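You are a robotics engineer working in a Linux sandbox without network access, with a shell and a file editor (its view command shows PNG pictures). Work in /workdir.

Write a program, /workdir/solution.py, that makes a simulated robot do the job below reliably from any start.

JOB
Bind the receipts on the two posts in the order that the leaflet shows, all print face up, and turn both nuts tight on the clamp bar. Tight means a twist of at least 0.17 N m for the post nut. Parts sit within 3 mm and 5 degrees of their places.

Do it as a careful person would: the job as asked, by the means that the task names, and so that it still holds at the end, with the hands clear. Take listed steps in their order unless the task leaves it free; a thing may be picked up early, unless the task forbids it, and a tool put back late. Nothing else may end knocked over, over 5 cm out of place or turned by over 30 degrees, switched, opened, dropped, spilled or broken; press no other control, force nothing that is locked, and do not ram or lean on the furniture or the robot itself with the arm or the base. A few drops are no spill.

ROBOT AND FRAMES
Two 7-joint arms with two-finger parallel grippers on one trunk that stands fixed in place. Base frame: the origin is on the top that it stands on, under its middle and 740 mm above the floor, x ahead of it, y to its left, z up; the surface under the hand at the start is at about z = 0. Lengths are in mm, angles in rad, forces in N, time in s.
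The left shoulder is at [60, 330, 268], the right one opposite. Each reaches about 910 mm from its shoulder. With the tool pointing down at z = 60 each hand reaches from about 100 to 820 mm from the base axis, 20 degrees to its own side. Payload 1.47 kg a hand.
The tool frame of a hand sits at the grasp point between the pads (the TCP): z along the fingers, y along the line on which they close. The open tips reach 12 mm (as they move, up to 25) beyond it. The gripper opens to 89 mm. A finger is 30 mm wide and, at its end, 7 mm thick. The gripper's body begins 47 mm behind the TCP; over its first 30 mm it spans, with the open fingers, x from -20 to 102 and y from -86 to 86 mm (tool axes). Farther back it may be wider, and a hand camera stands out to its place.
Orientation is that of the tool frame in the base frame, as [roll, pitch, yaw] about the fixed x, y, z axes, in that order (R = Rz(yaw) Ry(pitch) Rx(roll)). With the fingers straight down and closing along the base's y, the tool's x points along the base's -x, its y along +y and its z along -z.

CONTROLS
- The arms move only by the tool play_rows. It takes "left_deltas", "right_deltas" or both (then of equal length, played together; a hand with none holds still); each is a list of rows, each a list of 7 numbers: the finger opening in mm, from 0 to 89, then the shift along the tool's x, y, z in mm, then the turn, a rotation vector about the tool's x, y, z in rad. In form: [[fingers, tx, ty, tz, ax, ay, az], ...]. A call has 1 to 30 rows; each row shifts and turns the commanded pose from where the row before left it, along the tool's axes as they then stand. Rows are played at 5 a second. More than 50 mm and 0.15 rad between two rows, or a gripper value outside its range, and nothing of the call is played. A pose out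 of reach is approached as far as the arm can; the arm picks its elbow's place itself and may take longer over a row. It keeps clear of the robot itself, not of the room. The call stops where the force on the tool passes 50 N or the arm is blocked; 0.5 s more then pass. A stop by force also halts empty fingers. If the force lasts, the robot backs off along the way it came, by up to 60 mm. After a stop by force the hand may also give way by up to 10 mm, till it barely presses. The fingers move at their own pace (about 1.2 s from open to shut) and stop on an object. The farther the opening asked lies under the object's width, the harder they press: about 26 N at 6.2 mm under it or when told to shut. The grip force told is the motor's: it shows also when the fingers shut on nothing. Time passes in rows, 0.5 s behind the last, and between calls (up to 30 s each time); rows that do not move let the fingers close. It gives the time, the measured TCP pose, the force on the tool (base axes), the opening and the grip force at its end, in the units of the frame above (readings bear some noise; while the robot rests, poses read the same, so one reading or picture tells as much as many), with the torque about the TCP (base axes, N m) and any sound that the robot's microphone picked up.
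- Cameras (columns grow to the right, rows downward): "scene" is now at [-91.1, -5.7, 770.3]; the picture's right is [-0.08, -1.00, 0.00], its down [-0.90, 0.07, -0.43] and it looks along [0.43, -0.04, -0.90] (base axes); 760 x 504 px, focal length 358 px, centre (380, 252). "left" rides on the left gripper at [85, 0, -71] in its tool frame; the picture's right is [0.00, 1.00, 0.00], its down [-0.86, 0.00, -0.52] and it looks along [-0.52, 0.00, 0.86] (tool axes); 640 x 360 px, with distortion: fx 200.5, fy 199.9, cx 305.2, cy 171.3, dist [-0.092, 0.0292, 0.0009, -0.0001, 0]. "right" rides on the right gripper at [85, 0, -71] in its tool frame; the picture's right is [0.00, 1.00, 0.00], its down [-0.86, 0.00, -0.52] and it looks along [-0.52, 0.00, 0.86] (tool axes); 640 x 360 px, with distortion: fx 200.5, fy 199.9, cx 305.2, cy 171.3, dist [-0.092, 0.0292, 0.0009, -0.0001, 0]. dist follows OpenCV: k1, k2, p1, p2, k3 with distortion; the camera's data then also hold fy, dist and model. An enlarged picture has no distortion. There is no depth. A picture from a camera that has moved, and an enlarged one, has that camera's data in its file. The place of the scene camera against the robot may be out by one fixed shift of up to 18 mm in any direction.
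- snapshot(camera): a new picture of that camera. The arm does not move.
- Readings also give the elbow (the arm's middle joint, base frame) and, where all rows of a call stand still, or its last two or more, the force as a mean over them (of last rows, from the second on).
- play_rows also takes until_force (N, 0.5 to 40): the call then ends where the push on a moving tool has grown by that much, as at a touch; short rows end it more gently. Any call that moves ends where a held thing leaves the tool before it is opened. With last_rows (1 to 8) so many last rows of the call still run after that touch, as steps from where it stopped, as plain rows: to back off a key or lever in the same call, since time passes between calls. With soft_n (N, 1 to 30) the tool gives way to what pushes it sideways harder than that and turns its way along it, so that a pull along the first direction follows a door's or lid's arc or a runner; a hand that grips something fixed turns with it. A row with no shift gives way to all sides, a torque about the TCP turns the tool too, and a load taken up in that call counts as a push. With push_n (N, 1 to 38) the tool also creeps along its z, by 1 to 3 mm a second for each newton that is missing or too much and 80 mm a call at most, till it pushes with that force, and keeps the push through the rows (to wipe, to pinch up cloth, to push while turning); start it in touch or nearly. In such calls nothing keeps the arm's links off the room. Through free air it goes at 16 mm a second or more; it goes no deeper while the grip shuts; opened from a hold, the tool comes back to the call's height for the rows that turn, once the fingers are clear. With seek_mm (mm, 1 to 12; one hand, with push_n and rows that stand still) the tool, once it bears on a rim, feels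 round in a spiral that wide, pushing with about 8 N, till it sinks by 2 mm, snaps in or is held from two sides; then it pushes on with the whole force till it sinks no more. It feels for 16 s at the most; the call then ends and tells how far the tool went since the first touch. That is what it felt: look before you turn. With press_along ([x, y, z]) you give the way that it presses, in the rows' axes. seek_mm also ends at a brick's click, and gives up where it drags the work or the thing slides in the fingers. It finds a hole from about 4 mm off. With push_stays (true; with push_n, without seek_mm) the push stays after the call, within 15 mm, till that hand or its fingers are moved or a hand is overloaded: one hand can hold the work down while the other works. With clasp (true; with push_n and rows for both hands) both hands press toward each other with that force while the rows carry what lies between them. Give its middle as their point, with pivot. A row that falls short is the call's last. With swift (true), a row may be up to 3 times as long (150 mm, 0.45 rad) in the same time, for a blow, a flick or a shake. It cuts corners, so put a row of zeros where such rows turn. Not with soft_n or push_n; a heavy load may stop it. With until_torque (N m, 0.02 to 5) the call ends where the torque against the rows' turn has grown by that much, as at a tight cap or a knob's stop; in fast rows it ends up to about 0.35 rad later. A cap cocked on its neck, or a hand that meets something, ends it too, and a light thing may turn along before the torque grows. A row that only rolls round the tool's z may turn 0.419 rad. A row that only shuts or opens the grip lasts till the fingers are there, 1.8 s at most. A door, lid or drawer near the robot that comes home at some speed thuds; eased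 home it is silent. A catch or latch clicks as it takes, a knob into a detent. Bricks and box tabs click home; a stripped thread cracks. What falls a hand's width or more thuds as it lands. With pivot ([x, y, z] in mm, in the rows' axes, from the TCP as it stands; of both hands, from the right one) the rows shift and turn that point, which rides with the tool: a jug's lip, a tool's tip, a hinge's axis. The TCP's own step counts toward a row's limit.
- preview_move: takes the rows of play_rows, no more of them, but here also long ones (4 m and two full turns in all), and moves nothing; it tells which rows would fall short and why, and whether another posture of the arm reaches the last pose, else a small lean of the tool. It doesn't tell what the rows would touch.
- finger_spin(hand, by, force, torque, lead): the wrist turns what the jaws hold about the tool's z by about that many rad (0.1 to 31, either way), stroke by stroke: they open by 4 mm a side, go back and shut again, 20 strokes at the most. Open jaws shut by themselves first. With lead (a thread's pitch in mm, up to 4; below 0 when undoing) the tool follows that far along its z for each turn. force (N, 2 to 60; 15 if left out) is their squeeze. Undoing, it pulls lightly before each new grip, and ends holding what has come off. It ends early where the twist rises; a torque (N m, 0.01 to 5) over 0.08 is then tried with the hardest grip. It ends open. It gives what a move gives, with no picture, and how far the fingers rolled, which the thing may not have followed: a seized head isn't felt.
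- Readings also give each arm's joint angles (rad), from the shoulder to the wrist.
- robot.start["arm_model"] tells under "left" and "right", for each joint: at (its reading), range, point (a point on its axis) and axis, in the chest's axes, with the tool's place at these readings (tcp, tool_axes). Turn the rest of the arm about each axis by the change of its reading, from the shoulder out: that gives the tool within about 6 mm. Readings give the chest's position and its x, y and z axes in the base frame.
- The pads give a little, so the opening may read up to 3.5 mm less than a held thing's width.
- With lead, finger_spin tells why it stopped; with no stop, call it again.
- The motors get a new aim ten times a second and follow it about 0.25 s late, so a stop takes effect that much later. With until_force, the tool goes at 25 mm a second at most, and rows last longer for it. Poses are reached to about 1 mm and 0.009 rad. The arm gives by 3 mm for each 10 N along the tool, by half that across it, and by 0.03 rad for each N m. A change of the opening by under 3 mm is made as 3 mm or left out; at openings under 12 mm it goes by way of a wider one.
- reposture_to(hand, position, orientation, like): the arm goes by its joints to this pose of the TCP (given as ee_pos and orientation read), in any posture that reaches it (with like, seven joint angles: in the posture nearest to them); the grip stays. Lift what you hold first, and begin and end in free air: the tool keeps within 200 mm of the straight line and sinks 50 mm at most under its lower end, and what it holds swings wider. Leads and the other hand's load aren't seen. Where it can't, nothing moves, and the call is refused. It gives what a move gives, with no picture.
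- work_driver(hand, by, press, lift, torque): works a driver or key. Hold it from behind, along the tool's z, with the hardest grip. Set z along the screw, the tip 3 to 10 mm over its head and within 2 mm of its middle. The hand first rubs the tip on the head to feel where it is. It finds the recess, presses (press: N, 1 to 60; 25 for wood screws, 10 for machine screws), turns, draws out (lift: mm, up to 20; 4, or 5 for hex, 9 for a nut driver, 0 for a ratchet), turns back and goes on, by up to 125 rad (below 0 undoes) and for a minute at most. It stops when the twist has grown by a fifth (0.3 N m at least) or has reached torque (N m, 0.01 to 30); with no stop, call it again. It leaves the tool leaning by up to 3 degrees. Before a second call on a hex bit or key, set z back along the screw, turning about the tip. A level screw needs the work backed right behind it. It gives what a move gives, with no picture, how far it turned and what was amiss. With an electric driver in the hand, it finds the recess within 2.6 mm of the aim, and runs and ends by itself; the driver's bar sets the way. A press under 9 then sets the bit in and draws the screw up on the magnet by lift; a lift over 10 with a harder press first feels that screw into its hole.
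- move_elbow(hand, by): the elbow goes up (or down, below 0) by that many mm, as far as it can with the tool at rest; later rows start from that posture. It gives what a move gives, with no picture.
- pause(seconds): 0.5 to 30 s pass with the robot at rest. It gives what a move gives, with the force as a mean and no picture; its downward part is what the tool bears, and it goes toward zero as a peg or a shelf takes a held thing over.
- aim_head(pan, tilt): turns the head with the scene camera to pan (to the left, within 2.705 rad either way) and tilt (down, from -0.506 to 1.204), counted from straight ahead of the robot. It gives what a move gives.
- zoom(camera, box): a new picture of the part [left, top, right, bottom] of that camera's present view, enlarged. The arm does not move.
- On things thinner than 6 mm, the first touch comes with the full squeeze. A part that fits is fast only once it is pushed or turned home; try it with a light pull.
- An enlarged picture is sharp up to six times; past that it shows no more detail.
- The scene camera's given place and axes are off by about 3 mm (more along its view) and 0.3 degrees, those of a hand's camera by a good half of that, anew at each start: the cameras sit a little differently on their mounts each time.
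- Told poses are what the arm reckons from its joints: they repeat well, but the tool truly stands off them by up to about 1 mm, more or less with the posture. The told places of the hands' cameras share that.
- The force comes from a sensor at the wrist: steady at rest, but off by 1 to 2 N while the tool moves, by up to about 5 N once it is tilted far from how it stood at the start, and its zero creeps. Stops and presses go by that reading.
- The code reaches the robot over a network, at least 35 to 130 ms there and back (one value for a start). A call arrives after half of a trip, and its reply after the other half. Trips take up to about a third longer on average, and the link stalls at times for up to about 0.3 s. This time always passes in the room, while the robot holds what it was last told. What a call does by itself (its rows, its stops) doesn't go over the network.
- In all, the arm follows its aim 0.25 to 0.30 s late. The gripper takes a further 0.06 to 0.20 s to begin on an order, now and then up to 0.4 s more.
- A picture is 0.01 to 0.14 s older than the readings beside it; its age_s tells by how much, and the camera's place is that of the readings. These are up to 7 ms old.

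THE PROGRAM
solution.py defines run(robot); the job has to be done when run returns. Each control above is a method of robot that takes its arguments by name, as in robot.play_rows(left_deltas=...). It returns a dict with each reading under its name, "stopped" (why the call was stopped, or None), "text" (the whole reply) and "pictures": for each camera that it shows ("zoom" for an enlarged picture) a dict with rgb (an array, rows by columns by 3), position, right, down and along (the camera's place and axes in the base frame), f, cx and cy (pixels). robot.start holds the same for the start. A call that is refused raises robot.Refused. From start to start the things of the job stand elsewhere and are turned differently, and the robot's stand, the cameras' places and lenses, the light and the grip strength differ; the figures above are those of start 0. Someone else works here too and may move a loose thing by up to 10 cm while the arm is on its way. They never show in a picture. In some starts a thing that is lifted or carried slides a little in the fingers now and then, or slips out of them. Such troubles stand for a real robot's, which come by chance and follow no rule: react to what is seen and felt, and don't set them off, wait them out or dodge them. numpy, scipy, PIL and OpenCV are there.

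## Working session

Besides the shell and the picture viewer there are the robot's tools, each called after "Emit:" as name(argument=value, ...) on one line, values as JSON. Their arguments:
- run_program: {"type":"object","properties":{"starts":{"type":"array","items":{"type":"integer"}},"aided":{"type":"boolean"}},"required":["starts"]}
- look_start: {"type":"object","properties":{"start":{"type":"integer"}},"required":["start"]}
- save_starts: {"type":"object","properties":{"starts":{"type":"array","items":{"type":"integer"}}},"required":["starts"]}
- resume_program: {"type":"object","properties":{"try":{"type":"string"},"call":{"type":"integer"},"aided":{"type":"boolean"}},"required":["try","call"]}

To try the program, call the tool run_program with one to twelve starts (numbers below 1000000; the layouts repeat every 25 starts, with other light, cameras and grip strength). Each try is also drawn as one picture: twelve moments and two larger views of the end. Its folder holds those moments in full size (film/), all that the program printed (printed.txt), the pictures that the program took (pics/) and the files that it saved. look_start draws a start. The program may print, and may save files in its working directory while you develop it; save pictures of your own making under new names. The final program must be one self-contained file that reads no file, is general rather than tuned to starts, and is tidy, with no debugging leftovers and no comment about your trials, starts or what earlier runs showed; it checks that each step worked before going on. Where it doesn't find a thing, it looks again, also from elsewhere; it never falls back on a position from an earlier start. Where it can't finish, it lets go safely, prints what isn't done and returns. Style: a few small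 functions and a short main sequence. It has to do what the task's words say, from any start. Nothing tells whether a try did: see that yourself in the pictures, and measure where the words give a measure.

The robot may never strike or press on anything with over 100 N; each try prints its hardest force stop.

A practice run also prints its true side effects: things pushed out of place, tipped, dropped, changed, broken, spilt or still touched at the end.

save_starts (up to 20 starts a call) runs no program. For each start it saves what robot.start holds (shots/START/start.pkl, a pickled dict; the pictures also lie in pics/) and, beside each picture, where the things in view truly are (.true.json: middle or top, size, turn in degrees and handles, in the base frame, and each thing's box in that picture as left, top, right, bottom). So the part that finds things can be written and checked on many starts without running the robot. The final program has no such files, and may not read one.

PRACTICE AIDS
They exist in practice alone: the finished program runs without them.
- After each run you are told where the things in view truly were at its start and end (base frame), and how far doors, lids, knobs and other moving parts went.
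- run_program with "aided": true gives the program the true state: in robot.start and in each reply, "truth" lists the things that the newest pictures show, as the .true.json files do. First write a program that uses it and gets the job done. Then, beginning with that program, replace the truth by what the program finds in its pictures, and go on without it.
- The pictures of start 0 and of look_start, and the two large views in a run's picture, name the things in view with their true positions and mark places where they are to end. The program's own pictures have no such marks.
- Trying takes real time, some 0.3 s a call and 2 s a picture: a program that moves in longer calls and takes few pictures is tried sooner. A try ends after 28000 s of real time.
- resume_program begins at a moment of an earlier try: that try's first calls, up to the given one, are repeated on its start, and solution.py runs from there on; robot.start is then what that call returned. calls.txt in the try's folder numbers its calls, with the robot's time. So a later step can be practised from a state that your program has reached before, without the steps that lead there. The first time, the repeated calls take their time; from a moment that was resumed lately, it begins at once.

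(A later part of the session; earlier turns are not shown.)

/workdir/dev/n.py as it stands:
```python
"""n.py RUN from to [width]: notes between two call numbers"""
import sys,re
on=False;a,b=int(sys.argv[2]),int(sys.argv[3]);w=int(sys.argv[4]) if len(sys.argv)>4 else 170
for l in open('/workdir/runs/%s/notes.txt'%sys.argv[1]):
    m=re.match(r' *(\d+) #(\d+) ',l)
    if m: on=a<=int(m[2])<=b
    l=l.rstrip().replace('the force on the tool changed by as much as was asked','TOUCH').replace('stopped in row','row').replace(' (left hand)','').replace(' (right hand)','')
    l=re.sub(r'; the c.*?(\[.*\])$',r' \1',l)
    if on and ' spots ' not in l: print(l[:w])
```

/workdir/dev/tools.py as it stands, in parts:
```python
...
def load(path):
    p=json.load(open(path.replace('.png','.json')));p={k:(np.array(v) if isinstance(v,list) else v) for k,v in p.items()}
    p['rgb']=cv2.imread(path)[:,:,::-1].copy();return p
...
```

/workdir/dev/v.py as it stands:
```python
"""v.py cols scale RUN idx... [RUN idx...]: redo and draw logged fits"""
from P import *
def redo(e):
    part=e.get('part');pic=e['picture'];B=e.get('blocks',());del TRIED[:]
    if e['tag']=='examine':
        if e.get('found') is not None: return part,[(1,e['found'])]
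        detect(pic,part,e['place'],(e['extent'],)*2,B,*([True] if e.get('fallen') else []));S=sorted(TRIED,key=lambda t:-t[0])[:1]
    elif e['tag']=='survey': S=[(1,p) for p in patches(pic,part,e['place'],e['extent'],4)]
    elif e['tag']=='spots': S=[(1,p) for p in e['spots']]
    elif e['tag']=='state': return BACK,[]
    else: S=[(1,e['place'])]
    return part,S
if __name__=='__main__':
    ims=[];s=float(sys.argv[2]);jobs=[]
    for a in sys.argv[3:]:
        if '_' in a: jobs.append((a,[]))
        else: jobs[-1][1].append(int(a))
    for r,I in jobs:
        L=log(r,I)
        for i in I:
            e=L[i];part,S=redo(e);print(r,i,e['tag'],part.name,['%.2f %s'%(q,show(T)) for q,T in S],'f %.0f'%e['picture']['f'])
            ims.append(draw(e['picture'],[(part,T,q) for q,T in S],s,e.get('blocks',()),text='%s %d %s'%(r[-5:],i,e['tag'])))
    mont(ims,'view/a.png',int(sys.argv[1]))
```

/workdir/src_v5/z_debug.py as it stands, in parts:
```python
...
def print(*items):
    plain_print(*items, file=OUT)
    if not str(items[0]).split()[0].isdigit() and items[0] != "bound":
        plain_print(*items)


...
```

```bash
cd /workdir; python dev/n.py 048_start124 690 1070 150 | grep -v -e resync -e survey | cut -c6- | head -80;  python dev/v.py 3 0.8 048_start124 24 29 31
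```

```text
#690 examine cover flat 0.97 [169.1 79.4 0.9 y134.4 t0.1] [] 141
#692 choose left [0.   0.   0.25] 1.04
#695 examine cover flat 0.88 [157.6 84.9 2.6 y134.2 t0.0] [] 142
#697   ! left [160.2 81.3 22.4 y134.4 t14.5] w 66.80 F [-1.2, 0.3, 1.6] row 4: TOUCH []
#699 take cover [161.4 81.1 24.3 y134.2 t14.3] short 0.13 [-0.94 -0.08 -0.9 ] width 56.80
#704   ! left [211.0 -3.9 149.9 y-140.3 t14.5] w 50.40 F [-0.6, 0.3, -0.3] row 12: the held thing left the tool ['heard: thud']
ck: the left hand was stopped on its way
#709 examine purple divider flat 1.00 [369.9 -200.8 61.2 y35.5 t0.1] [] 144
#712 examine cover flat 0.50 None ['0.14 [371.6 -202.0 69.6 y36.2 t0.0]'] 145
#716 examine cover flat 1.00 [218.9 -4.1 1.2 y-159.0 t0.0] [] 147
#719 examine cover flat 0.90 [207.3 1.9 3.2 y-159.0 t0.0] [] 148
#721 choose right [3.14 0.   0.25] 1.00
#723 examine cover flat 0.81 [207.4 1.8 3.1 y-159.0 t0.0] [] 149
#725   ! right [204.1 0.6 24.3 y20.8 t14.1] w 59.60 F [-1.2, -4.5, 13.2] row 4: TOUCH; the  []
#727 take cover [202.4 -0.1 24.7 y21.0 t14.3] short 1.29 [ 0.06 -1.31 -0.04] width 57.20
#733 in hand [0.93 0.78 0.94] [0.4 0.6 0.7 y-1.0 t0.4] 150
#734 examine purple divider flat 1.00 [357.6 -195.5 63.5 y35.6 t0.1] [] 151
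#735 posts [0.73 0.79] [361.2 -189.9 8.7 y38.6 t0.0] 152
#737 in hand [0.98 0.84 0.9 ] [-0.2 -0.3 -0.1 y-0.0 t0.0] 153
#741   ! right [361.1 -190.2 110.5 y-140.4 t14.2] w 56.80 F [-0.5, -0.1, 0.2] row 2: TOUCH; the  []
#741 sink [0.4  0.4  0.74 0.4 ]
#741 lower: left 21.41
#742   ! right [360.8 -190.6 108.5 y-140.4 t14.3] w 56.80 F [-0.9, -0.3, -0.5] row 3: TOUCH; the  []
#742 pushed: left 19.41
#743   ! right [359.1 -191.1 104.0 y-140.0 t13.9] w 57.20 F [2.1, 2.5, 2.1]  ['the right tool went since the first touch: [-1.4, -1.0, -3.1]']
#743 sought: left 14.91
#744   ! right [358.8 -191.0 103.8 y-140.4 t13.9] w 57.20 F [1.4, 1.1, -0.2] row 2: TOUCH; the  []
#744 pushed: left 14.71
#745   ! right [361.9 -192.5 83.9 y-143.8 t18.3] w 57.20 F [0.6, 0.8, 3.0]  ['the right tool went since the first touch: [2.9, -1.4, -19.3]']
#745 sought: left -5.19
#750 examine cover flat 1.00 [354.6 -197.2 65.8 y36.6 t0.1] [] 154
#751 examine cover flat 1.00 [354.3 -197.2 65.7 y36.6 t0.1] [] 155
#752 posts [1. 1.] [360.0 -193.3 9.3 y36.9 t0.0] 156
#752 on posts cover [-0.9 0.3 -0.7 y-0.3 t0.1]
#754   ! right [403.5 -299.5 177.8 y-115.4 t0.5] w 88.80 F [-0.1, -0.1, 0.2]  ['right hand out of reach, approached as far as the arm can: row 4 
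#757 examine clamp bar flat 0.50 None ['0.49 [297.8 251.8 17.6 y89.8 t0.8]'] 158
#758 examine clamp bar flat 0.50 None ['0.51 [485.7 239.0 19.0 y-88.3 t1.9]'] 159
#759 examine clamp bar flat 0.50 None ['0.58 [399.1 370.2 16.3 y0.7 t6.9]'] 160
#760 examine clamp bar flat 0.50 None ['0.47 [557.6 -636.8 17.3 y-0.1 t0.0]'] 161
#762 examine clamp bar flat 0.50 None ['0.49 [298.2 243.0 16.9 y89.6 t0.9]'] 163
#763 examine clamp bar flat 0.50 None ['0.52 [486.1 239.1 18.6 y-88.1 t2.1]'] 164
#764 examine clamp bar flat 0.50 None ['0.55 [403.8 370.0 16.8 y-0.1 t6.9]'] 165
#765 examine clamp bar flat 0.50 None ['0.47 [557.6 -636.8 17.3 y-0.1 t0.0]'] 166
#768 examine clamp bar flat 0.50 None ['0.20 [27.8 -806.3 10.7 y-84.9 t4.2]'] 168
#769 examine clamp bar flat 0.50 None ['0.04 [506.2 -686.6 18.0 y-89.8 t0.0]'] 169
#770 examine clamp bar flat 0.50 None ['0.07 [90.1 -921.0 18.6 y-2.6 t2.2]'] 170
#771 examine clamp bar flat 0.50 None ['0.50 [316.5 -631.4 17.6 y0.0 t0.0]'] 171
#774 examine clamp bar on edge 0.50 [-60.3 -135.6 15.9 y-89.5 t0.0] [] 173
#781 examine clamp bar on edge 0.53 [-75.5 -171.8 16.9 y-90.1 t0.0] [] 174
ck: no hand reaches the clamp bar
#841 examine cover flat 1.00 [367.3 -202.8 64.3 y36.6 t0.1] [] 177
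#844 examine cover flat 0.98 [354.8 -197.4 65.7 y-143.4 t0.0] [] 178
#845 examine clamp bar flat 0.73 [338.9 -208.7 82.2 y36.6 t0.0] [] 179
#846 posts [0.98 1.  ] [359.9 -192.9 8.6 y36.8 t0.0] 180
#846 on posts clamp bar [-20.3 -15.6 7.6 y-0.2 t0.0]
#850 examine clamp bar on edge 0.69 [369.0 227.9 36.3 y93.1 t51.6] [] 182
#853 examine clamp bar on edge 0.63 [289.8 256.7 26.0 y89.6 t0.0] [] 183
#858 choose left [3.14 0.   0.  ] 2.36
#860 examine clamp bar on edge 0.67 [357.3 239.9 42.6 y91.2 t58.6] [] 185
#865 choose left [ 0.52 14.    0.25] 1.34
#868 drag clamp bar [289.8 256.7 26.0 y89.6 t0.0] [ 16.73 -98.59] short -14.96
#869 dragged [317.2 118.2 38.1 y30.0 t14.3]
ck: the clamp bar had to be put right first
#875 examine cover flat 1.00 [367.3 -202.8 64.2 y36.6 t0.1] [] 188
#878 examine cover flat 1.00 [355.0 -197.4 66.1 y-143.4 t0.0] [] 189
#879 examine clamp bar flat 0.74 [339.2 -208.4 82.6 y36.6 t0.0] [] 190
#880 posts [0.99 1.  ] [360.1 -192.7 9.1 y36.8 t0.0] 191
#880 on posts clamp bar [-20.2 -15.6 7.5 y-0.2 t0.0]
#884 examine clamp bar on edge 0.77 [298.9 158.2 37.4 y91.4 t56.7] [] 193
#887 examine clamp bar on edge 0.73 [298.4 153.2 20.0 y90.2 t61.9] [] 194
#893 choose left [ 5.76 14.    0.25] 1.42
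#896   ! left [307.0 101.9 37.5 y-30.1 t14.2] w 0.00 F [-0.4, 0.2, -0.4] row 23: TOUCH; the  []
#896 drag clamp bar [298.4 153.2 20.0 y90.2 t61.9] [-12.62 -99.2 ] short -9.96
#897   ! left [295.5 15.6 27.0 y-30.2 t14.1] w 0.00 F [-1.4, 0.6, 2.4] row 15: the force on the tool passed its limit at 91 N (the reading []
#897 dragged [295.5 15.6 27.0 y-30.2 t14.1]
ck: the clamp bar had to be put right first
#903 examine cover flat 1.00 [367.3 -202.8 64.2 y36.6 t0.1] [] 198
#906 examine cover flat 0.98 [355.0 -197.5 65.5 y-143.4 t0.0] [] 199
#907 examine clamp bar flat 0.69 [360.7 -193.4 81.9 y36.5 t0.0] [] 200
#908 posts [0.99 1.  ] [360.3 -193.1 9.0 y36.8 t0.0] 201
048_start124 24 held red divider ['1.00 [326.2 -266.1 104.1 y-0.7 t5.2]'] f 253
048_start124 29 examine red divider ['1.00 [344.7 -288.2 21.2 y-0.1 t0.1]'] f 1922
048_start124 31 examine red divider ['1.00 [332.5 -281.7 22.1 y-0.1 t0.1]'] f 334
```

View /workdir/view/a.png

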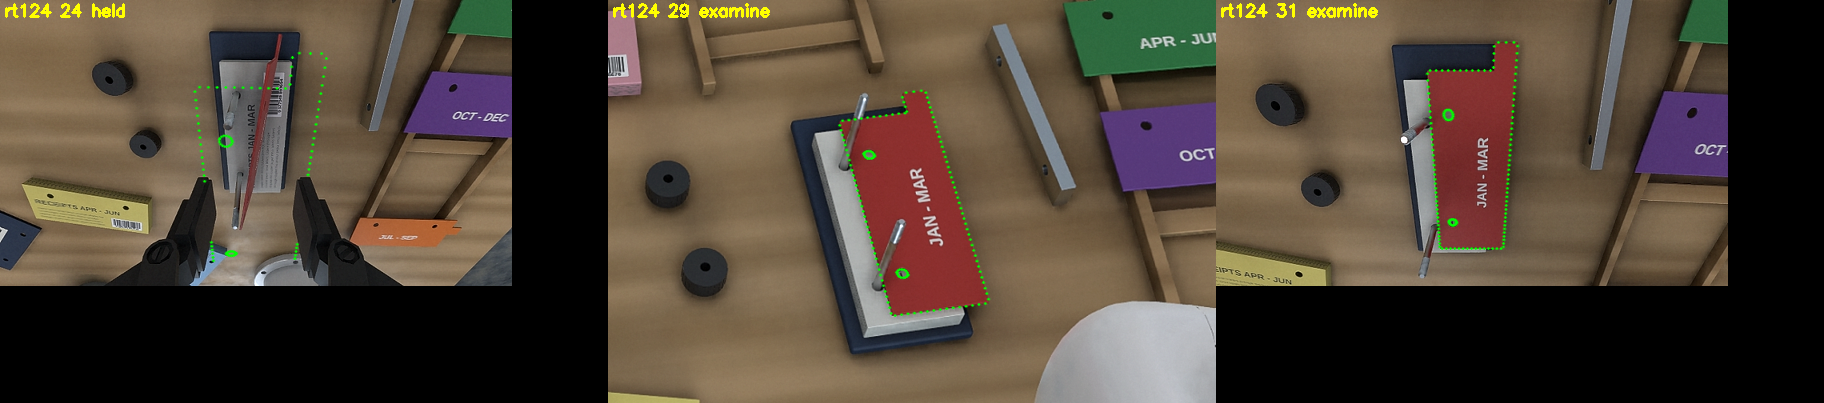

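```bash
cd /workdir; ls shots | head -40 | tr '\n' ' '; python - <<'E'
import json,glob
f=sorted(glob.glob('/workdir/shots/1/pics/*scene*.true.json'))[0]
d=json.load(open(f));print(str(d)[:900])
E
cat dev/t_bias.py; python dev/t_bias.py '048_*' | tail -14; cat dev/P.py
```

```text
0 1 10 11 12 13 14 15 16 17 18 19 2 20 21 22 23 24 25 26 27 28 29 3 30 31 32 33 34 35 36 37 38 39 4 5 6 7 8 9 {'time_s': 0.0, 'things': [{'name': 'binder back', 'centre': [351.0, -122.0, 44.0], 'size': [156.0, 70.0, 87.0], 'yaw': -85.0, 'tilt': 0, 'foot_top_z': [0.0, 87.0], 'box': [335, 196, 393, 240]}, {'name': 'receipt wad', 'centre': [388.0, 88.0, 6.0], 'size': [130.0, 55.0, 12.0], 'yaw': -100.0, 'tilt': 0, 'foot_top_z': [0.0, 12.0], 'box': [269, 220, 300, 243]}, {'name': 'tab divider', 'centre': [279.0, -296.0, 13.0], 'size': [144.0, 55.0, 2.0], 'yaw': -94.0, 'tilt': 0, 'foot_top_z': [12.0, 14.0], 'box': [402, 211, 450, 237]}, {'name': 'receipt wad', 'centre': [159.0, 152.0, 6.0], 'size': [130.0, 55.0, 12.0], 'yaw': -178.0, 'tilt': 0, 'foot_top_z': [0.0, 12.0], 'box': [269, 284, 303, 339]}, {'name': 'tab divider', 'centre': [449.0, -306.0, 13.0], 'size': [144.0, 55.0, 2.0], 'yaw': -94.0, 'tilt': 0, 'foot_top_z': [12.0, 14.0], 'box': [386, 167, 433, 190]}, {'name': 'receipt wad', 'centre': [4
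from P import *
def parse(s):
    m=re.search(r'\[(-?[\d.]+) (-?[\d.]+) (-?[\d.]+) y(-?[\d.]+) t',s);x,y,z,a=map(float,m.groups());return level(x,y,z,np.radians(a))
for run in sorted(glob.glob('/workdir/runs/'+sys.argv[1])):
    L=pickle.load(open(run+'/log.pkl','rb'));ev=None;print(run[-12:])
    for l in open(run+'/notes.txt'):
        m=re.match(r' *(\d+) #(\d+) +(.*)',l)
        if not m: ev=None;continue
        b=m[3]
        if b.startswith('choose'): arm=b.split()[1];ev=None
        if b.startswith('posts '):
            e=L[int(b.split()[-1])]
            if ev and ev.get('low'):
                end=ev.get('end',ev['tool']);hold=ev['hold'];T=e['place']
                if ev['name']!='nut':
                    # holes at the end, in the frame of the binder seen afterwards
                    y=15.5*(ev['name']!='clamp bar');H=np.array([[-40,y,0],[40,y,0]]);P0=apply(ev['goal'],H)
                    P1=apply(level(*(end[:2,3]-ev['tool'][:2,3]),0),apply(ev['goal']@level(0,0,0,ev.get('dyaw',0)),H))
                    d=apply(inv(T),P1)[:,:2];d=d[np.argsort(d[:,0])]-POSTS[:,:2]
                    side=lambda e:np.sign(apply(inv(e['place']),e['tool'][:3,3])[1])
                    print('  %-6s %s view %+d/%+d yaw %4.0f  x %5.2f y0 %5.2f y1 %5.2f  %s'%(ev['name'][:6],arm[0],side(ev['before']),side(e),np.degrees(wrap(yaw_of(ev['tool'])-yaw_of(T))),d[:,0].mean(),d[0,1],d[1,1],ev['low']))
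                ev=None
            else: before=e
        if b.startswith('in hand'):
            e=L[int(b.split()[-1])];name=e['part']['name']
            if 'before' in globals():
                seat=before['place']@level(-6,15.5*(name=='clamp bar'),0)
                if abs(wrap(yaw_of(seat)-yaw_of(e['place'])))>2: seat=seat@level(0,0,0,np.pi)
                hold=inv(e['place'])@e['tool'];ev=dict(name=name,before=before,hold=hold,goal=seat,tool=seat@hold)
        if ev and b.startswith('!') and ev.get('low') and 'went' in b or ev and b.startswith('!') and 'sank' in b:
            ev['end']=parse(b);ev['dyaw']=wrap(yaw_of(ev['end'])-yaw_of(ev['tool']))
        if ev and re.match('(lower|pushed|sought): left',b): ev['low']=ev.get('low','')+' %s%.0f'%(b[0].upper(),float(b.split()[-1]))
  red di r view -1/-1 yaw   -1  x -0.17 y0  0.64 y1  0.04   L61 P61 S-2
  yellow r view -1/-1 yaw  180  x -0.16 y0 -0.42 y1 -0.60   L46 P1
048_start143
048_start146
  white  r view -1/-1 yaw  178  x -2.85 y0 -0.68 y1 -0.79   L80 P79 S0
  red di r view -1/-1 yaw    0  x -0.62 y0  0.51 y1  0.06   L60 P59 S-4
  yellow r view -1/-1 yaw   -0  x -0.93 y0 -0.77 y1 -0.23   L46 P46 S-1
  green  r view -1/-1 yaw   -0  x -0.65 y0 -0.04 y1  0.46   L46 P28 S-4
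  pink w r view -1/-1 yaw -180  x -0.51 y0  0.06 y1 -0.10   L-0
  orange r view -1/-1 yaw   -0  x  0.09 y0  0.51 y1  0.41   L13 P1
  blue w r view -1/-1 yaw -180  x  0.06 y0 -0.13 y1 -0.27   L19 P0
  purple r view -1/-1 yaw    0  x -1.01 y0  0.47 y1  0.35   L0
  cover  r view -1/-1 yaw -180  x  0.28 y0  0.23 y1  0.28   L4 P1
  clamp  r view -1/-1 yaw    0  x -0.29 y0  0.22 y1  0.33   L-0
import sys,pickle,json,time,glob,re
sys.path.insert(0,'/workdir');sys.path.insert(0,'/workdir/dev')
exec(''.join(open('/workdir/src/'+f).read() for f in('a_head.py','b_see.py','c_move.py','d_job.py')))
from mont import mont
np.set_printoptions(precision=2,suppress=True,linewidth=170)
ALL={p.name.split()[0]:p for p in LEAFLET_ORDER};ALL.update(back=BACK,bar=BAR,nut=NUT)
BY={p.name:p for p in(*LEAFLET_ORDER,BACK,NUT,FINGERS)}
def note(*a): pass
def keep(*a,**k): pass
def show(place): return "None" if place is None else "[%.1f %.1f %.1f y%.1f t%.1f]" % (*place[:3, 3], np.degrees(yaw_of(place)), np.degrees(tilt_of(place)))
def tried():
    best = sorted(TRIED, key=lambda t: -t[0])[:3]; del TRIED[:]
    return ["%.2f %s" % (q, show(p)) for q, p in best]
def topart(d):
    if isinstance(d,str): return BY[d]
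    p=Part(**d)
    return p
def log(run,only=None):
    L=pickle.load(open(glob.glob('/workdir/runs/%s/log.pkl'%run)[0],'rb'))
    for i,e in enumerate(L):
        if 'part' in e: e['part']=topart(e['part'])
        if only is None or i in only:
            p=e['picture'];e['picture']=develop(p,p['wood'] if 'wood' in p else wood_tint(p))
    return L
def bgr(pic,s=1,gain=1.3): return cv2.convertScaleAbs(cv2.resize(np.ascontiguousarray(pic['rgb'][:,:,::-1]),None,fx=s,fy=s,interpolation=cv2.INTER_CUBIC),alpha=gain)
def dots(im,px,col,s=1):
    for u in (px+.5)*s-.5:
        if np.all(np.abs(u)<5000): cv2.circle(im,tuple(int(v*16) for v in u),12,col,-1,cv2.LINE_AA,4)
def draw(pic,items,s=1,blocks=(),crop=False,text=''):
    im=bgr(pic,s);Q=[]
    for part,T,q in items:
        e=visible_edges(part,apply(inv(T),pic['position']));X=apply(T,e[:,:3]);X=X[~hidden(X,pic['position'],[*blocks,*moved(T,part.load)])]
        px=project(pic,X);Q.append(px*s);dots(im,px,(0,255,0) if q>.5 else (0,0,255),s)
    if crop and Q and len(np.vstack(Q)):
        Q=np.vstack(Q);a=np.maximum(Q.min(0)-15,0).astype(int);b=(Q.max(0)+15).astype(int);im=np.ascontiguousarray(im[a[1]:b[1],a[0]:b[0]])
    if text: cv2.putText(im,text,(4,16),0,.55,(0,255,255),2)
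    return im
```

```bash
cd /workdir; python dev/n.py 048_start137 50 75 200 | cut -c6- ; python dev/n.py 048_start137 410 422 200 | cut -c6-;  python dev/n.py 048_start137 545 775 130 | grep -v -e resync -e survey -e ' None' | cut -c6- | head -30; echo; python dev/n.py 048_start110 505 570 200 | grep -v -e resync -e survey -e ' None' | cut -c6-
```

```text
#50 survey cover 19
#51 examine cover flat 0.67 [154.1 -476.2 8.5 y-26.1 t0.1] [] 20
#53 choose right [3.14 0.   0.25] 0.77
#55 examine cover flat 1.00 [160.6 -476.4 16.6 y-26.0 t0.0] [] 21
#57   ! right [165.8 -477.9 36.0 y153.9 t14.3] w 67.00 F [0.1, -0.4, 0.8] row 4: TOUCH; the  []
#59 take cover [165.4 -478.8 38.3 y154.0 t14.3] short -0.02 [ 0.79 -1.1   0.06] width 57.00
#69 resync [0.3 1.5 0.2 y0.2 t0.3]
#71   ! right [354.9 -462.2 25.3 y-22.1 t14.2] w 57.00 F [1.7, -0.8, -0.8] row 3: the force on the tool passed its limit at 79 N (the reading []
#410 survey cover 116
#411 examine cover flat 0.77 [352.1 -481.2 -7.7 y157.6 t0.1] [] 117
#413 choose right [3.14 0.   0.25] 0.82
#415 examine cover flat 0.88 [359.7 -464.2 2.7 y157.7 t0.0] [] 118
#417   ! right [356.8 -461.3 22.5 y-22.1 t14.1] w 67.30 F [0.0, 1.8, 3.0] row 4: TOUCH; the  []
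#419   ! right [354.3 -462.9 26.6 y-22.7 t13.9] w 57.40 F [-0.8, -1.5, 2.4] row 1: the force on the tool passed its limit at 76 N (the reading []
#419 take cover [354.7 -462.2 24.4 y-22.3 t14.4] short -0.03 [ 0.44  0.78 -2.19] width 57.40
#548   run [304.9 20.5 103.2 y155.0 t0.7] w 23.30 wrist 2.70
#553   run [315.1 10.5 105.8 y154.8 t0.8] w 23.30 wrist 2.69
#558   run [306.1 18.1 102.1 y155.0 t0.5] w 23.30 wrist 2.69
#563   run [309.7 14.9 104.3 y155.2 t0.2] w 23.30 wrist 2.69
#568   run [309.1 16.5 104.9 y155.1 t0.1] w 23.30 wrist 2.69
#573   ! left [311.0 15.7 105.9 y-92.7 t0.1] w 23.30 F [-1.1, 0.9, 0.4] row 8: the torque grew by the amount asked []
#573   run [311.0 15.7 105.9 y-92.7 t0.1] w 23.30 wrist 0.74
#578 examine cover flat 0.99 [348.3 -7.6 64.4 y-8.6 t0.1] [] 149
#579 examine nut flat 0.80 [311.3 15.1 91.0 y-8.8 t0.0] [] 150
#580 posts [1.   0.96] [354.2 -7.6 9.6 y-8.7 t0.0] 151
#580 on posts nut [0.2 0.4 -0.6 y-0.1 t0.0]
#584 examine nut on edge 0.57 [322.1 5.6 25.0 y72.9 t0.0] [] 153
#590 examine nut on edge 0.51 [4.0 -53.6 25.0 y-97.6 t0.0] [] 159
#593 examine nut on edge 0.55 [-3.7 -47.4 20.3 y-74.6 t0.0] [] 160
ck: no hand reaches the nut
#600 examine cover flat 0.67 [299.4 -23.0 73.8 y-9.0 t0.0] [] 163
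#603 examine cover flat 1.00 [348.7 -5.3 66.4 y-8.5 t0.0] [] 164
#608 examine nut flat 0.77 [302.6 1.1 84.0 y-0.2 t0.0] [] 167
#613 examine nut on edge 0.50 [1.3 -48.9 3.2 y90.1 t0.0] [] 172
#614 examine nut on edge 0.52 [-0.8 21.6 0.6 y-89.1 t0.0] [] 173
#620 examine nut flat 0.72 [311.6 15.2 91.2 y-0.3 t0.0] [] 175
#628 examine nut flat 0.75 [302.6 1.1 83.9 y-0.2 t0.0] [] 178
#633 examine nut on edge 0.52 [-1.0 21.6 0.7 y-89.3 t0.0] [] 183
#637 examine nut flat 0.64 [311.3 15.1 91.5 y-0.3 t0.0] [] 185
#646 examine nut flat 0.92 [156.4 -329.5 16.0 y0.1 t0.0] [] 188
#661 examine nut flat 0.92 [154.4 -329.3 16.0 y-0.6 t0.0] [] 195
#766 choose right [2.88 3.   0.7 ] 6.35
#768 examine nut flat 0.93 [154.4 -329.7 16.1 y-1.4 t0.0] [] 197
#770   ! right [174.2 -335.3 43.4 y163.6 t40.2] w 34.80 F [-0.4, 0.0, -0.5]  ["right hand out of reach, approached as far as 
#770 take nut [167.1 -333.4 34.0 y163.5 t40.1] short 12.71 [  0.42   0.21 -11.91] width 34.80

#509 choose right [5.24 3.   0.5 ] 4.72
#511 examine nut flat 0.91 [102.9 -216.9 21.5 y-1.0 t0.0] [] 121
#515   ! right [98.3 -208.7 40.3 y-60.8 t28.9] w 18.00 F [-1.3, 1.2, 1.6] row 1: the held thing left the tool []
#515 take nut [98.5 -209.0 39.8 y-61.0 t28.6] short -1.51 [-0.04  0.03 -0.63] width 18.00
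#566 choose right [5.5 3.  0.5] 4.69
#567   ! right [202.1 -261.5 205.8 y-29.3 t18.9] w 88.80 F [-0.4, -0.4, -0.3] row 10: the arm was blocked (arm near the robot's body) []
ck: the right hand was stopped on its way
```

```bash
cd /workdir; sed -n '69,73p;417,420p' runs/048_start137/calls.txt | cut -c1-400; cat runs/048_start137/printed.txt | tail -30 | cut -c1-250; python dev/v.py 3 0.7 048_start137 21 117 118 048_start110 121 048_start124 157 158
```

```text
69 94.9 s play_rows
70 96.3 s play_rows
71 98.8 s play_rows
72 100.0 s play_rows
73 102.0 s play_rows
417 530.1 s play_rows
418 531.1 s play_rows
419 533.1 s play_rows
420 535.0 s play_rows
Setback: the nut does not lie in its seat
end: robot time 1253, calls 991, cpu 323
Traceback (most recent call last):
  File "solution.py", line 1430, in run
    plain_run(Spy(robot))
    ~~~~~~~~~^^^^^^^^^^^^
  File "solution.py", line 1356, in run
    insist(job, bind, NUT, job.seat(NUT, post))
    ~~~~~~^^^^^^^^^^^^^^^^^^^^^^^^^^^^^^^^^^^^^
  File "solution.py", line 1337, in insist
    return step(job, *arguments)
  File "solution.py", line 1198, in bind
    arm, hold = regrip(job, part, place)
                ~~~~~~^^^^^^^^^^^^^^^^^^
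  File "solution.py", line 1185, in regrip
    return grasp_at(job, part, place, lambda _, hold: [[hover(place @ hold)]] * (part != NUT or tilt_of(hold) < 0.1))
  File "solution.py", line 910, in grasp_at
    arm, grasp = choose(job, part, place, onward)
                 ~~~~~~^^^^^^^^^^^^^^^^^^^^^^^^^^
  File "solution.py", line 872, in choose
    paths = onward(arm, hold) if onward else [[above]]
            ~~~~~~^^^^^^^^^^^
  File "solution.py", line 1185, in <lambda>
    return grasp_at(job, part, place, lambda _, hold: [[hover(place @ hold)]] * (part != NUT or tilt_of(hold) < 0.1))
                                                      ~~~~~~~~~~~~~~~~~~~~~~~~^~~~~~~~~~~~~~~~~~~~~~~~~~~~~~~~~~~~~~
TypeError: can't multiply sequence by non-int of type 'numpy.bool'
048_start137 21 examine cover ['1.00 [160.6 -476.4 16.6 y-26.0 t0.0]'] f 370
048_start137 117 examine cover ['1.00 [352.1 -481.2 -7.7 y157.6 t0.1]'] f 2017
048_start137 118 examine cover ['1.00 [359.7 -464.2 2.7 y157.7 t0.0]'] f 368
048_start110 121 examine nut ['1.00 [102.9 -216.9 21.5 y-1.0 t0.0]'] f 799
048_start124 157 survey clamp bar ['1.00 [310.0 250.0 9.0 y88.0 t0.0]', '1.00 [490.0 244.0 9.0 y-88.0 t0.0]', '1.00 [440.0 296.0 9.0 y0.0 t0.0]', '1.00 [530.0 -692.0 9.0 y0.0 t0.0]'] f 481
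048_start124 158 examine clamp bar ['0.31 [306.9 228.7 8.6 y90.0 t0.0]'] f 2756
```

View /workdir/view/a.png

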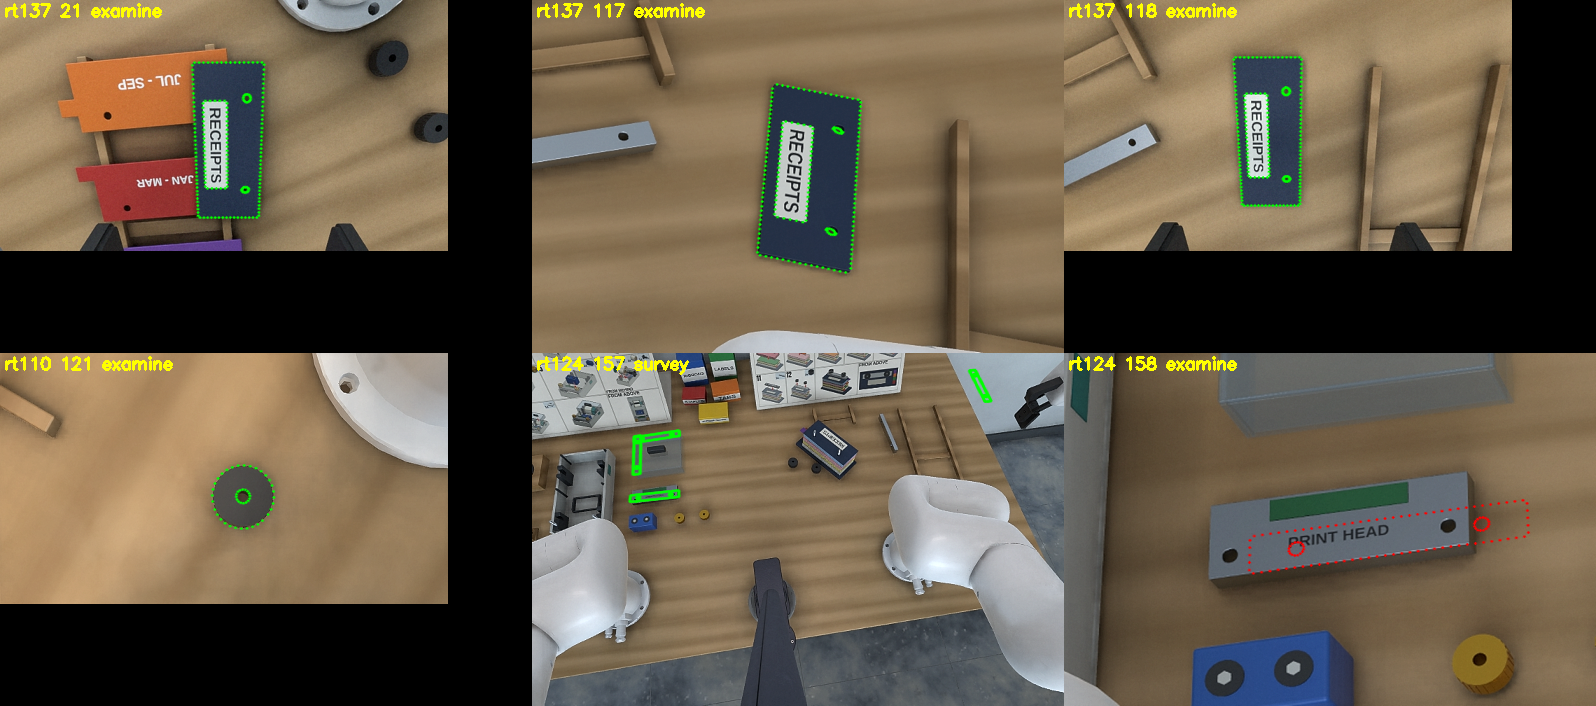

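```bash
cd /workdir; python dev/n.py 048_start102 660 1290 150 | grep -v -e resync -e survey -e ' None' -e 'examine cover' | cut -c6- | head -36; echo; python dev/n.py 048_start107 425 560 130 | grep -v -e resync -e survey | cut -c6- | head -24; python - <<'E'
import json,glob
for s in range(25):
    f=sorted(glob.glob('/workdir/shots/%d/pics/*scene*.true.json'%s))[0]
    T=json.load(open(f))['things']
    print(s,[(t['foot_top_z'][0],t['tilt']) for t in T if t['size'][:2]==[134,57]],end='; ')
E
```

```text
#661 choose left [4.97 0.   0.  ] 0.84
#663 examine nut flat 0.75 [172.5 20.8 16.0 y-0.3 t0.0] [] 161
#667 take nut [172.5 20.8 30.2 y-75.3 t0.0] short -1.23 [-0.12 -0.59  0.53] width 23.60
#669   ! left [172.5 21.3 150.3 y-75.2 t0.3] w 18.00 F [-0.6, 0.9, -0.5] row 5: the held thing left the tool ['heard: thud']
ck: the nut slipped out
#682 examine nut flat 0.84 [316.2 -110.4 89.1 y-0.5 t0.0] [] 167
#683 examine nut on edge 0.98 [105.5 241.0 25.0 y62.0 t0.0] [] 168
#688 examine nut on edge 0.60 [-93.2 50.3 25.0 y76.9 t0.0] [] 173
#691 examine nut flat 0.75 [317.5 -109.3 89.2 y-1.2 t0.0] [] 174
#703 examine nut on edge 0.96 [109.9 247.0 25.0 y62.1 t0.0] [] 176
#737 choose left [ 1.57 14.    0.75] 5.14
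#740 drag nut [109.9 247.0 25.0 y62.1 t0.0] [ 54.29 -83.98] short 4.97
#741 dragged [164.2 156.4 38.3 y89.9 t42.9]
#742   ! left [163.8 156.7 60.4 y89.9 t42.9] w 0.00 F [-0.6, 1.8, -0.7]  ["left hand out of reach, approached as far as the arm can: row 2 (row 2
ck: the nut had to be put right first
#744   ! left [163.8 156.6 60.4 y90.0 t42.9] w 9.90 F [-0.6, 1.7, -0.7]  ["left hand out of reach, approached as far as the arm can: row 1 (row 1
#745   ! left [276.5 260.4 147.6 y57.1 t27.3] w 9.90 F [-0.6, 1.5, -0.1]  ["left hand out of reach, approached as far as the arm can: row 6 (row 
#756 examine nut flat 0.84 [316.3 -110.4 88.9 y-0.5 t0.0] [] 184
#757 examine nut on edge 1.00 [105.5 241.0 25.0 y62.0 t0.0] [] 185
#759 examine nut on edge 0.57 [10.9 -42.9 25.0 y-89.2 t0.0] [] 187
#765 examine nut flat 0.77 [317.4 -109.6 88.9 y-1.2 t0.0] [] 191
#772 examine nut on edge 0.94 [108.9 246.8 25.0 y61.9 t0.0] [] 193
ck: no hand reaches the fingertip
#834 examine nut flat 0.83 [316.1 -110.4 89.2 y-0.5 t0.0] [] 201
#835 examine nut on edge 1.00 [105.5 241.0 25.0 y62.1 t0.0] [] 202
#843 examine nut flat 0.71 [317.6 -109.1 89.3 y-1.3 t0.0] [] 208
#846 examine nut on edge 0.93 [109.0 246.7 25.0 y61.9 t0.0] [] 209
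ck: no hand reaches the fingertip
#908 examine nut flat 0.82 [316.3 -110.4 88.8 y-0.5 t0.0] [] 217
#909 examine nut on edge 1.00 [105.5 241.0 25.0 y62.1 t0.0] [] 218
#917 examine nut flat 0.68 [317.3 -109.7 88.9 y-1.2 t0.0] [] 224
#920 examine nut on edge 0.92 [108.8 246.5 25.0 y61.9 t0.0] [] 225
ck: no hand reaches the fingertip
#982 examine nut on edge 0.98 [105.5 241.0 25.0 y62.0 t0.0] [] 233
#983 examine nut flat 0.84 [316.1 -110.4 89.1 y-0.5 t0.0] [] 234
#991 examine nut flat 0.72 [317.7 -109.4 89.2 y-1.3 t0.0] [] 240

#425 in hand [0.94 0.84] [-0.3 -0.2 -0.1 y0.1 t1.7] 102
#426 examine cover flat 0.92 [240.0 -32.8 66.0 y76.3 t0.1] [] 103
#427 posts [0.58 0.98] [240.9 -26.5 9.6 y76.3 t0.0] 104
#429 in hand [0.95 0.88] [0.3 0.1 0.5 y-0.1 t0.3] 105
#438 sink [0.29 0.5  0.5  0.63 0.67 0.54 0.6  0.54 0.37]
#438 lower: left 0.71
#443 examine cover flat 1.00 [240.6 -31.9 66.5 y76.3 t0.1] [] 106
#444 examine clamp bar flat 0.99 [223.7 -28.1 78.3 y76.4 t0.0] [] 107
#445 posts [1.   0.71] [242.0 -26.3 9.8 y76.3 t0.0] 108
#445 on posts clamp bar [-0.0 1.8 2.5 y0.2 t0.0]
ck: the clamp bar does not lie in its seat
#450 examine cover flat 0.95 [238.5 -24.9 61.4 y76.1 t0.1] [] 110
#453 examine cover flat 1.00 [240.7 -31.7 66.6 y76.3 t0.1] [] 111
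#454 examine clamp bar flat 1.00 [223.3 -27.8 77.8 y76.4 t0.0] [] 112
#455 posts [1.   0.77] [241.6 -26.0 9.5 y76.3 t0.1] 113
#455 on posts clamp bar [0.0 1.9 2.3 y0.2 t0.1]
#457 choose right [0 0 0] 0.89
#459 examine clamp bar flat 0.82 [214.8 -21.9 38.1 y76.8 t86.0] [] 114
ck: no hand reaches the clamp bar
#486 examine cover flat 0.94 [238.5 -24.9 61.3 y76.1 t0.1] [] 116
#489 examine cover flat 1.00 [240.9 -31.7 66.4 y76.3 t0.1] [] 117
#490 examine clamp bar flat 1.00 [223.5 -27.6 77.9 y76.4 t0.0] [] 118
#491 posts [1.   0.84] [241.9 -25.8 9.6 y76.3 t0.1] 119
#491 on posts clamp bar [-0.0 1.9 2.3 y0.1 t0.1]
0 [(0.0, 7)]; 1 [(12.0, 0)]; 2 [(12.0, 0)]; 3 [(14.0, 0)]; 4 [(0.0, 6)]; 5 [(0.0, 10)]; 6 [(14.0, 0)]; 7 [(12.0, 0)]; 8 [(12.0, 1)]; 9 [(12.0, 0)]; 10 [(9.0, 2)]; 11 [(12.0, 0)]; 12 [(14.0, 0)]; 13 [(14.0, 0)]; 14 [(12.0, 0)]; 15 [(12.0, 0)]; 16 [(14.0, 0)]; 17 [(14.0, 0)]; 18 [(0.0, 15)]; 19 [(14.0, 0)]; 20 [(12.0, 0)]; 21 [(14.0, 0)]; 22 [(14.0, 0)]; 23 [(12.0, 0)]; 24 [(14.0, 0)]; 
```

```bash
cd /workdir; python - <<'E'
import json,glob,cv2,numpy as np
for s in range(25):
    f=sorted(glob.glob('/workdir/shots/%d/pics/*scene*.true.json'%s))[0]
    T=json.load(open(f))['things']
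    R=lambda t:((t['centre'][0],t['centre'][1]),(t['size'][0],t['size'][1]),t['yaw'])
    c=[t for t in T if t['size'][:2]==[134,57]][0]
    print(s,c['foot_top_z'][0],[t['name'][:12] for t in T if t is not c and 'size' in t and 'yaw' in t and t['size'][0]<400 and cv2.rotatedRectangleIntersection(R(c),R(t))[0]],end='; ')
E
python dev/v.py 4 0.7 048_start107 107 108 114 048_start102 176
```

```text
0 0.0 ['cover rest']; 1 12.0 ['receipt wad']; 2 12.0 ['receipt wad', 'receipt wad']; 3 14.0 ['tab divider', 'tab divider', 'tab divider', 'divider rest']; 4 0.0 ['receipt wad', 'clamp bar']; 5 0.0 ['tab divider', 'divider rest']; 6 14.0 ['tab divider', 'divider rest']; 7 12.0 ['receipt wad', 'receipt wad']; 8 12.0 ['tab divider', 'tab divider', 'cover rest', 'divider rest']; 9 12.0 ['receipt wad']; 10 9.0 ['clamp bar', 'cover rest']; 11 12.0 ['receipt wad', 'receipt wad']; 12 14.0 ['tab divider', 'tab divider', 'divider rest']; 13 14.0 ['tab divider', 'tab divider', 'divider rest']; 14 12.0 ['receipt wad']; 15 12.0 ['receipt wad']; 16 14.0 ['tab divider', 'tab divider']; 17 14.0 ['tab divider', 'tab divider', 'divider rest']; 18 0.0 ['tab divider', 'divider rest']; 19 14.0 ['tab divider', 'tab divider', 'divider rest']; 20 12.0 ['receipt wad', 'receipt wad']; 21 14.0 ['tab divider', 'tab divider']; 22 14.0 ['tab divider', 'tab divider', 'divider rest']; 23 12.0 ['receipt wad']; 24 14.0 ['tab divider', 'tab divider', 'divider rest']; 048_start107 107 examine clamp bar ['1.00 [223.7 -28.1 78.3 y76.4 t0.0]'] f 290
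048_start107 108 binder binder back ['1.00 [242.0 -26.3 9.8 y76.3 t0.0]'] f 329
048_start107 114 examine clamp bar ['1.00 [214.8 -21.9 38.1 y76.8 t86.0]'] f 325
048_start102 176 examine nut ['1.00 [109.9 247.0 25.0 y62.1 t0.0]'] f 685
```

View /workdir/view/a.png

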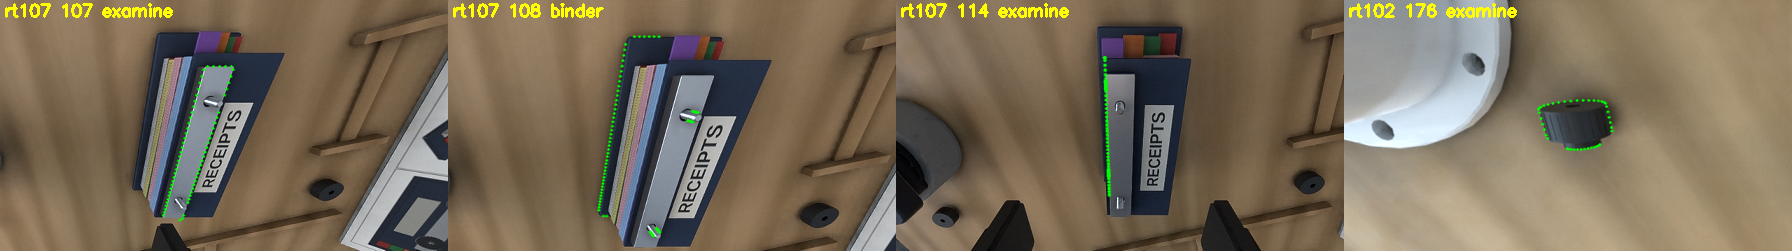

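```bash
cd /workdir; python dev/n.py 048_start139 172 207 170 | cut -c6-; cat dev/x0.py; cat dev/drop.py; cat build.py
```

```text
#172 examine yellow wad flat 0.92 [367.5 122.2 34.6 y0.0 t0.1] [] 40
#173 posts [1.   0.83] [374.4 121.5 9.9 y-0.0 t0.0] 41
#173 on posts yellow wad [-0.9 0.8 -0.7 y0.1 t0.1]
#176 survey green divider 42
#177 examine green divider flat 0.56 [446.8 -517.6 6.1 y-105.5 t0.1] [] 43
#179 choose right [0 0 0] 2.20
#181 examine green divider flat 1.00 [455.9 -509.5 13.4 y-105.0 t0.1] [] 44
#185 take green divider [455.9 -509.5 29.4 y-105.0 t0.1] short -3.50 [-0.12 -0.44  0.95] width 54.90
#191 in hand [0.99 1.  ] [0.6 0.3 1.1 y-0.0 t0.5] 45
#192 examine yellow wad flat 0.97 [367.1 122.1 34.5 y0.1 t0.1] [] 46
#193 posts [0.86 0.83] [373.7 122.8 8.8 y-0.7 t0.0] 47
#195 in hand [0.97 0.97] [-0.3 -0.3 0.1 y0.0 t0.5] 48
#199   ! right [367.7 123.7 104.0 y-0.5 t0.2] w 54.90 F [0.0, -0.4, 1.0] row 2: TOUCH; the  []
#199 sink [0.39 0.4  0.34 0.94]
#199 lower: left 47.39
#200   ! right [368.6 124.2 103.6 y-0.5 t0.2] w 54.90 F [0.0, -0.7, 0.9] row 3: TOUCH; the  []
#200 pushed: left 46.99
#201   ! right [367.3 122.3 92.6 y-4.6 t3.7] w 54.90 F [2.2, -1.3, 6.6]  ['the right tool went since the first touch: [-1.1, -1.6, -11.0]']
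#201 sought: left 35.99
#202   ! right [365.0 122.4 75.4 y-4.1 t3.6] w 49.60 F [1.1, 1.8, 0.7] row 6: TOUCH; the  []
#202 pushed: left 18.79
#207 examine green divider flat 0.50 None ['0.45 [365.4 130.1 40.8 y-8.0 t5.8]'] 49
ck: the green divider does not lie in its seat
def restore(robot, binder, count, eyes, parked):
    job = Job.__new__(Job)
    robot.start = dict(robot.start, pictures={n: robot.snapshot(camera=n)["pictures"][n] for n in ("left", "right")})
    job.robot = robot
    job.arms = [Arm(robot, "right"), Arm(robot, "left")]
    job.head, job.stack, job.binder = Head(robot), [], binder
    job.held, job.tried, job.setbacks, job.chance = None, [], 0, np.random.default_rng(0)
    for arm, eye, p in zip(job.arms, eyes, parked):
        arm.eye, arm.parked, arm.wood = np.array(eye), p, np.array([0.18, -0.31, 4.45]) if p else arm.wood
        arm.opening = 89 if arm.width > 85 else arm.width - 7
    for part in LEAFLET_ORDER[:count]:
        job.stack.append((part, job.seat(part)))
    for post in range(count - 10):
        job.stack.append((NUT, job.seat(NUT, post)))
    return job


def say(arm, reply):
    arm.read(reply)
    note(arm.tool, "w", arm.width, "G", reply[arm.name + "_grasp_force"], "F", reply[arm.name + "_ft_force"], "T", reply[arm.name + "_wrist_torque"], "wr", arm.wrist, "|", (reply["stopped"] or "")[:60], "|",
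         [l[:70] for l in reply["text"].splitlines() if not l.startswith(("left_", "right_", "time", "chest", "head", "left joints", "right joints", "stopped"))])
    return reply


def rollx(arm, by, pace=0.4, still=2, **limits):
    count = int(abs(by) / pace) + 1
    rows = [[arm.opening, 0, 0, 0, 0, 0, by / count]] * count + arm.rest(still)
    arm.aim = arm.aim @ pose(turn=(0, 0, by))
    reply = say(arm, arm.robot.play_rows(**{arm.name + "_deltas": rows}, **limits))
    if reply["stopped"] or "push_n" in limits:
        arm.aim = arm.tool
    return reply
DROPS = dict(on=False, armed=None, count={}, rng=None, chance=0.5, parts=None)
DROP_BINDERS = [(351, -122), (307, -63), (304, -145), (290, -52), (323, -72), (295, 33)]
plain_play, plain_line_up, plain_measure, plain_sink, plain_room, plain_recover, plain_bind = Arm.play, line_up, measure_posts, Arm.sink, make_room, recover, bind


def make_room(job):
    DROPS["on"] = DROPS.get("all") or any(np.hypot(*(job.binder[:2, 3] - b)) < 24 for b in DROP_BINDERS) and abs(abs(yaw_of(job.binder)) - 1.57) < 0.25 and yaw_of(job.binder) < 0 or np.hypot(*(job.binder[:2, 3] - (295, 33))) < 22
    DROPS["rng"] = np.random.default_rng(int(job.head.lens["rgb"].sum()) % 100000)
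    note("drops", DROPS["on"])
    plain_room(job)


def line_up(job, arm, part, seat, hold, attempt):
    rng = DROPS["rng"]
    DROPS["mode"] = None
    if DROPS["on"] and DROPS["count"].get(part.name, 0) < 2 and rng.random() < DROPS["chance"]:
        DROPS["mode"] = rng.choice(["transit", "over", "over", "tips"])
        DROPS["count"][part.name] = DROPS["count"].get(part.name, 0) + 1
        if DROPS["mode"] == "transit":
            DROPS["armed"] = rng.random()
    return plain_line_up(job, arm, part, seat, hold, attempt)


def measure_posts(job, arm, blocks):
    seen = plain_measure(job, arm, blocks)
    if seen and DROPS.get("mode") == "over" and job.held:
        DROPS["armed"] = DROPS["rng"].uniform(0.3, 1)
    return seen


def sink(self, goal):
    if DROPS.get("mode") == "tips":
        self.move(raised(at_height(goal, self.aim[2, 3]), -DROPS["rng"].uniform(0, 10)))
        DROPS["armed"] = 0.5
    return plain_sink(self, goal)


def play(self, rows, **limits):
    if DROPS["armed"] is None:
        return plain_play(self, rows, **limits)
    at = int(DROPS["armed"] * len(rows))
    mode, DROPS["armed"], DROPS["mode"] = DROPS["mode"], None, None
    wide = self.width + 8
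    rows = [list(r) for r in rows[:at + 3]] + self.rest(3)
    for r in rows[at:]:
        r[0] = wide
    plain_play(self, rows[:30])
    plain_play(self, self.rest())
    self.aim = self.tool
    print("DROP", mode, show(self.tool), "#%d" % CALLS[0])
    return False


def recover(job):
    plain_recover(job)
    if DROPS["on"] and job.binder is not None:
        keep("state", job.head.look(space_round(BACK, raised(job.binder, 30), 110)), binder=job.binder, count=len(job.stack))


def bind(job, part, seat):
    if DROPS["on"] and part == NUT and DROPS["parts"] is None:
        raise Enough()
    plain_bind(job, part, seat)
    print("bound", part.name)


Arm.play, Arm.sink = play, sink


class Enough(Exception):
    pass


whole_run = run


def run(robot):
    try:
        whole_run(robot)
    except Enough:
        pass
import sys,re
"""build.py [final | extra.py]"""
arg=sys.argv[1:] 
text=''.join(open('/workdir/src/'+f).read() for f in('a_head.py','b_see.py','c_move.py','d_job.py'))
if arg==['final']:
    text=''.join(l for l in text.splitlines(True) if not l.rstrip().endswith('#D'))
else:
    text+=''.join('\n\n'+open(a).read() for a in arg)+open('/workdir/src/z_debug.py').read()
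compile(text,'solution.py','exec')
open('/workdir/solution.py','w').write(text);print(len(text.splitlines()),'lines')
```

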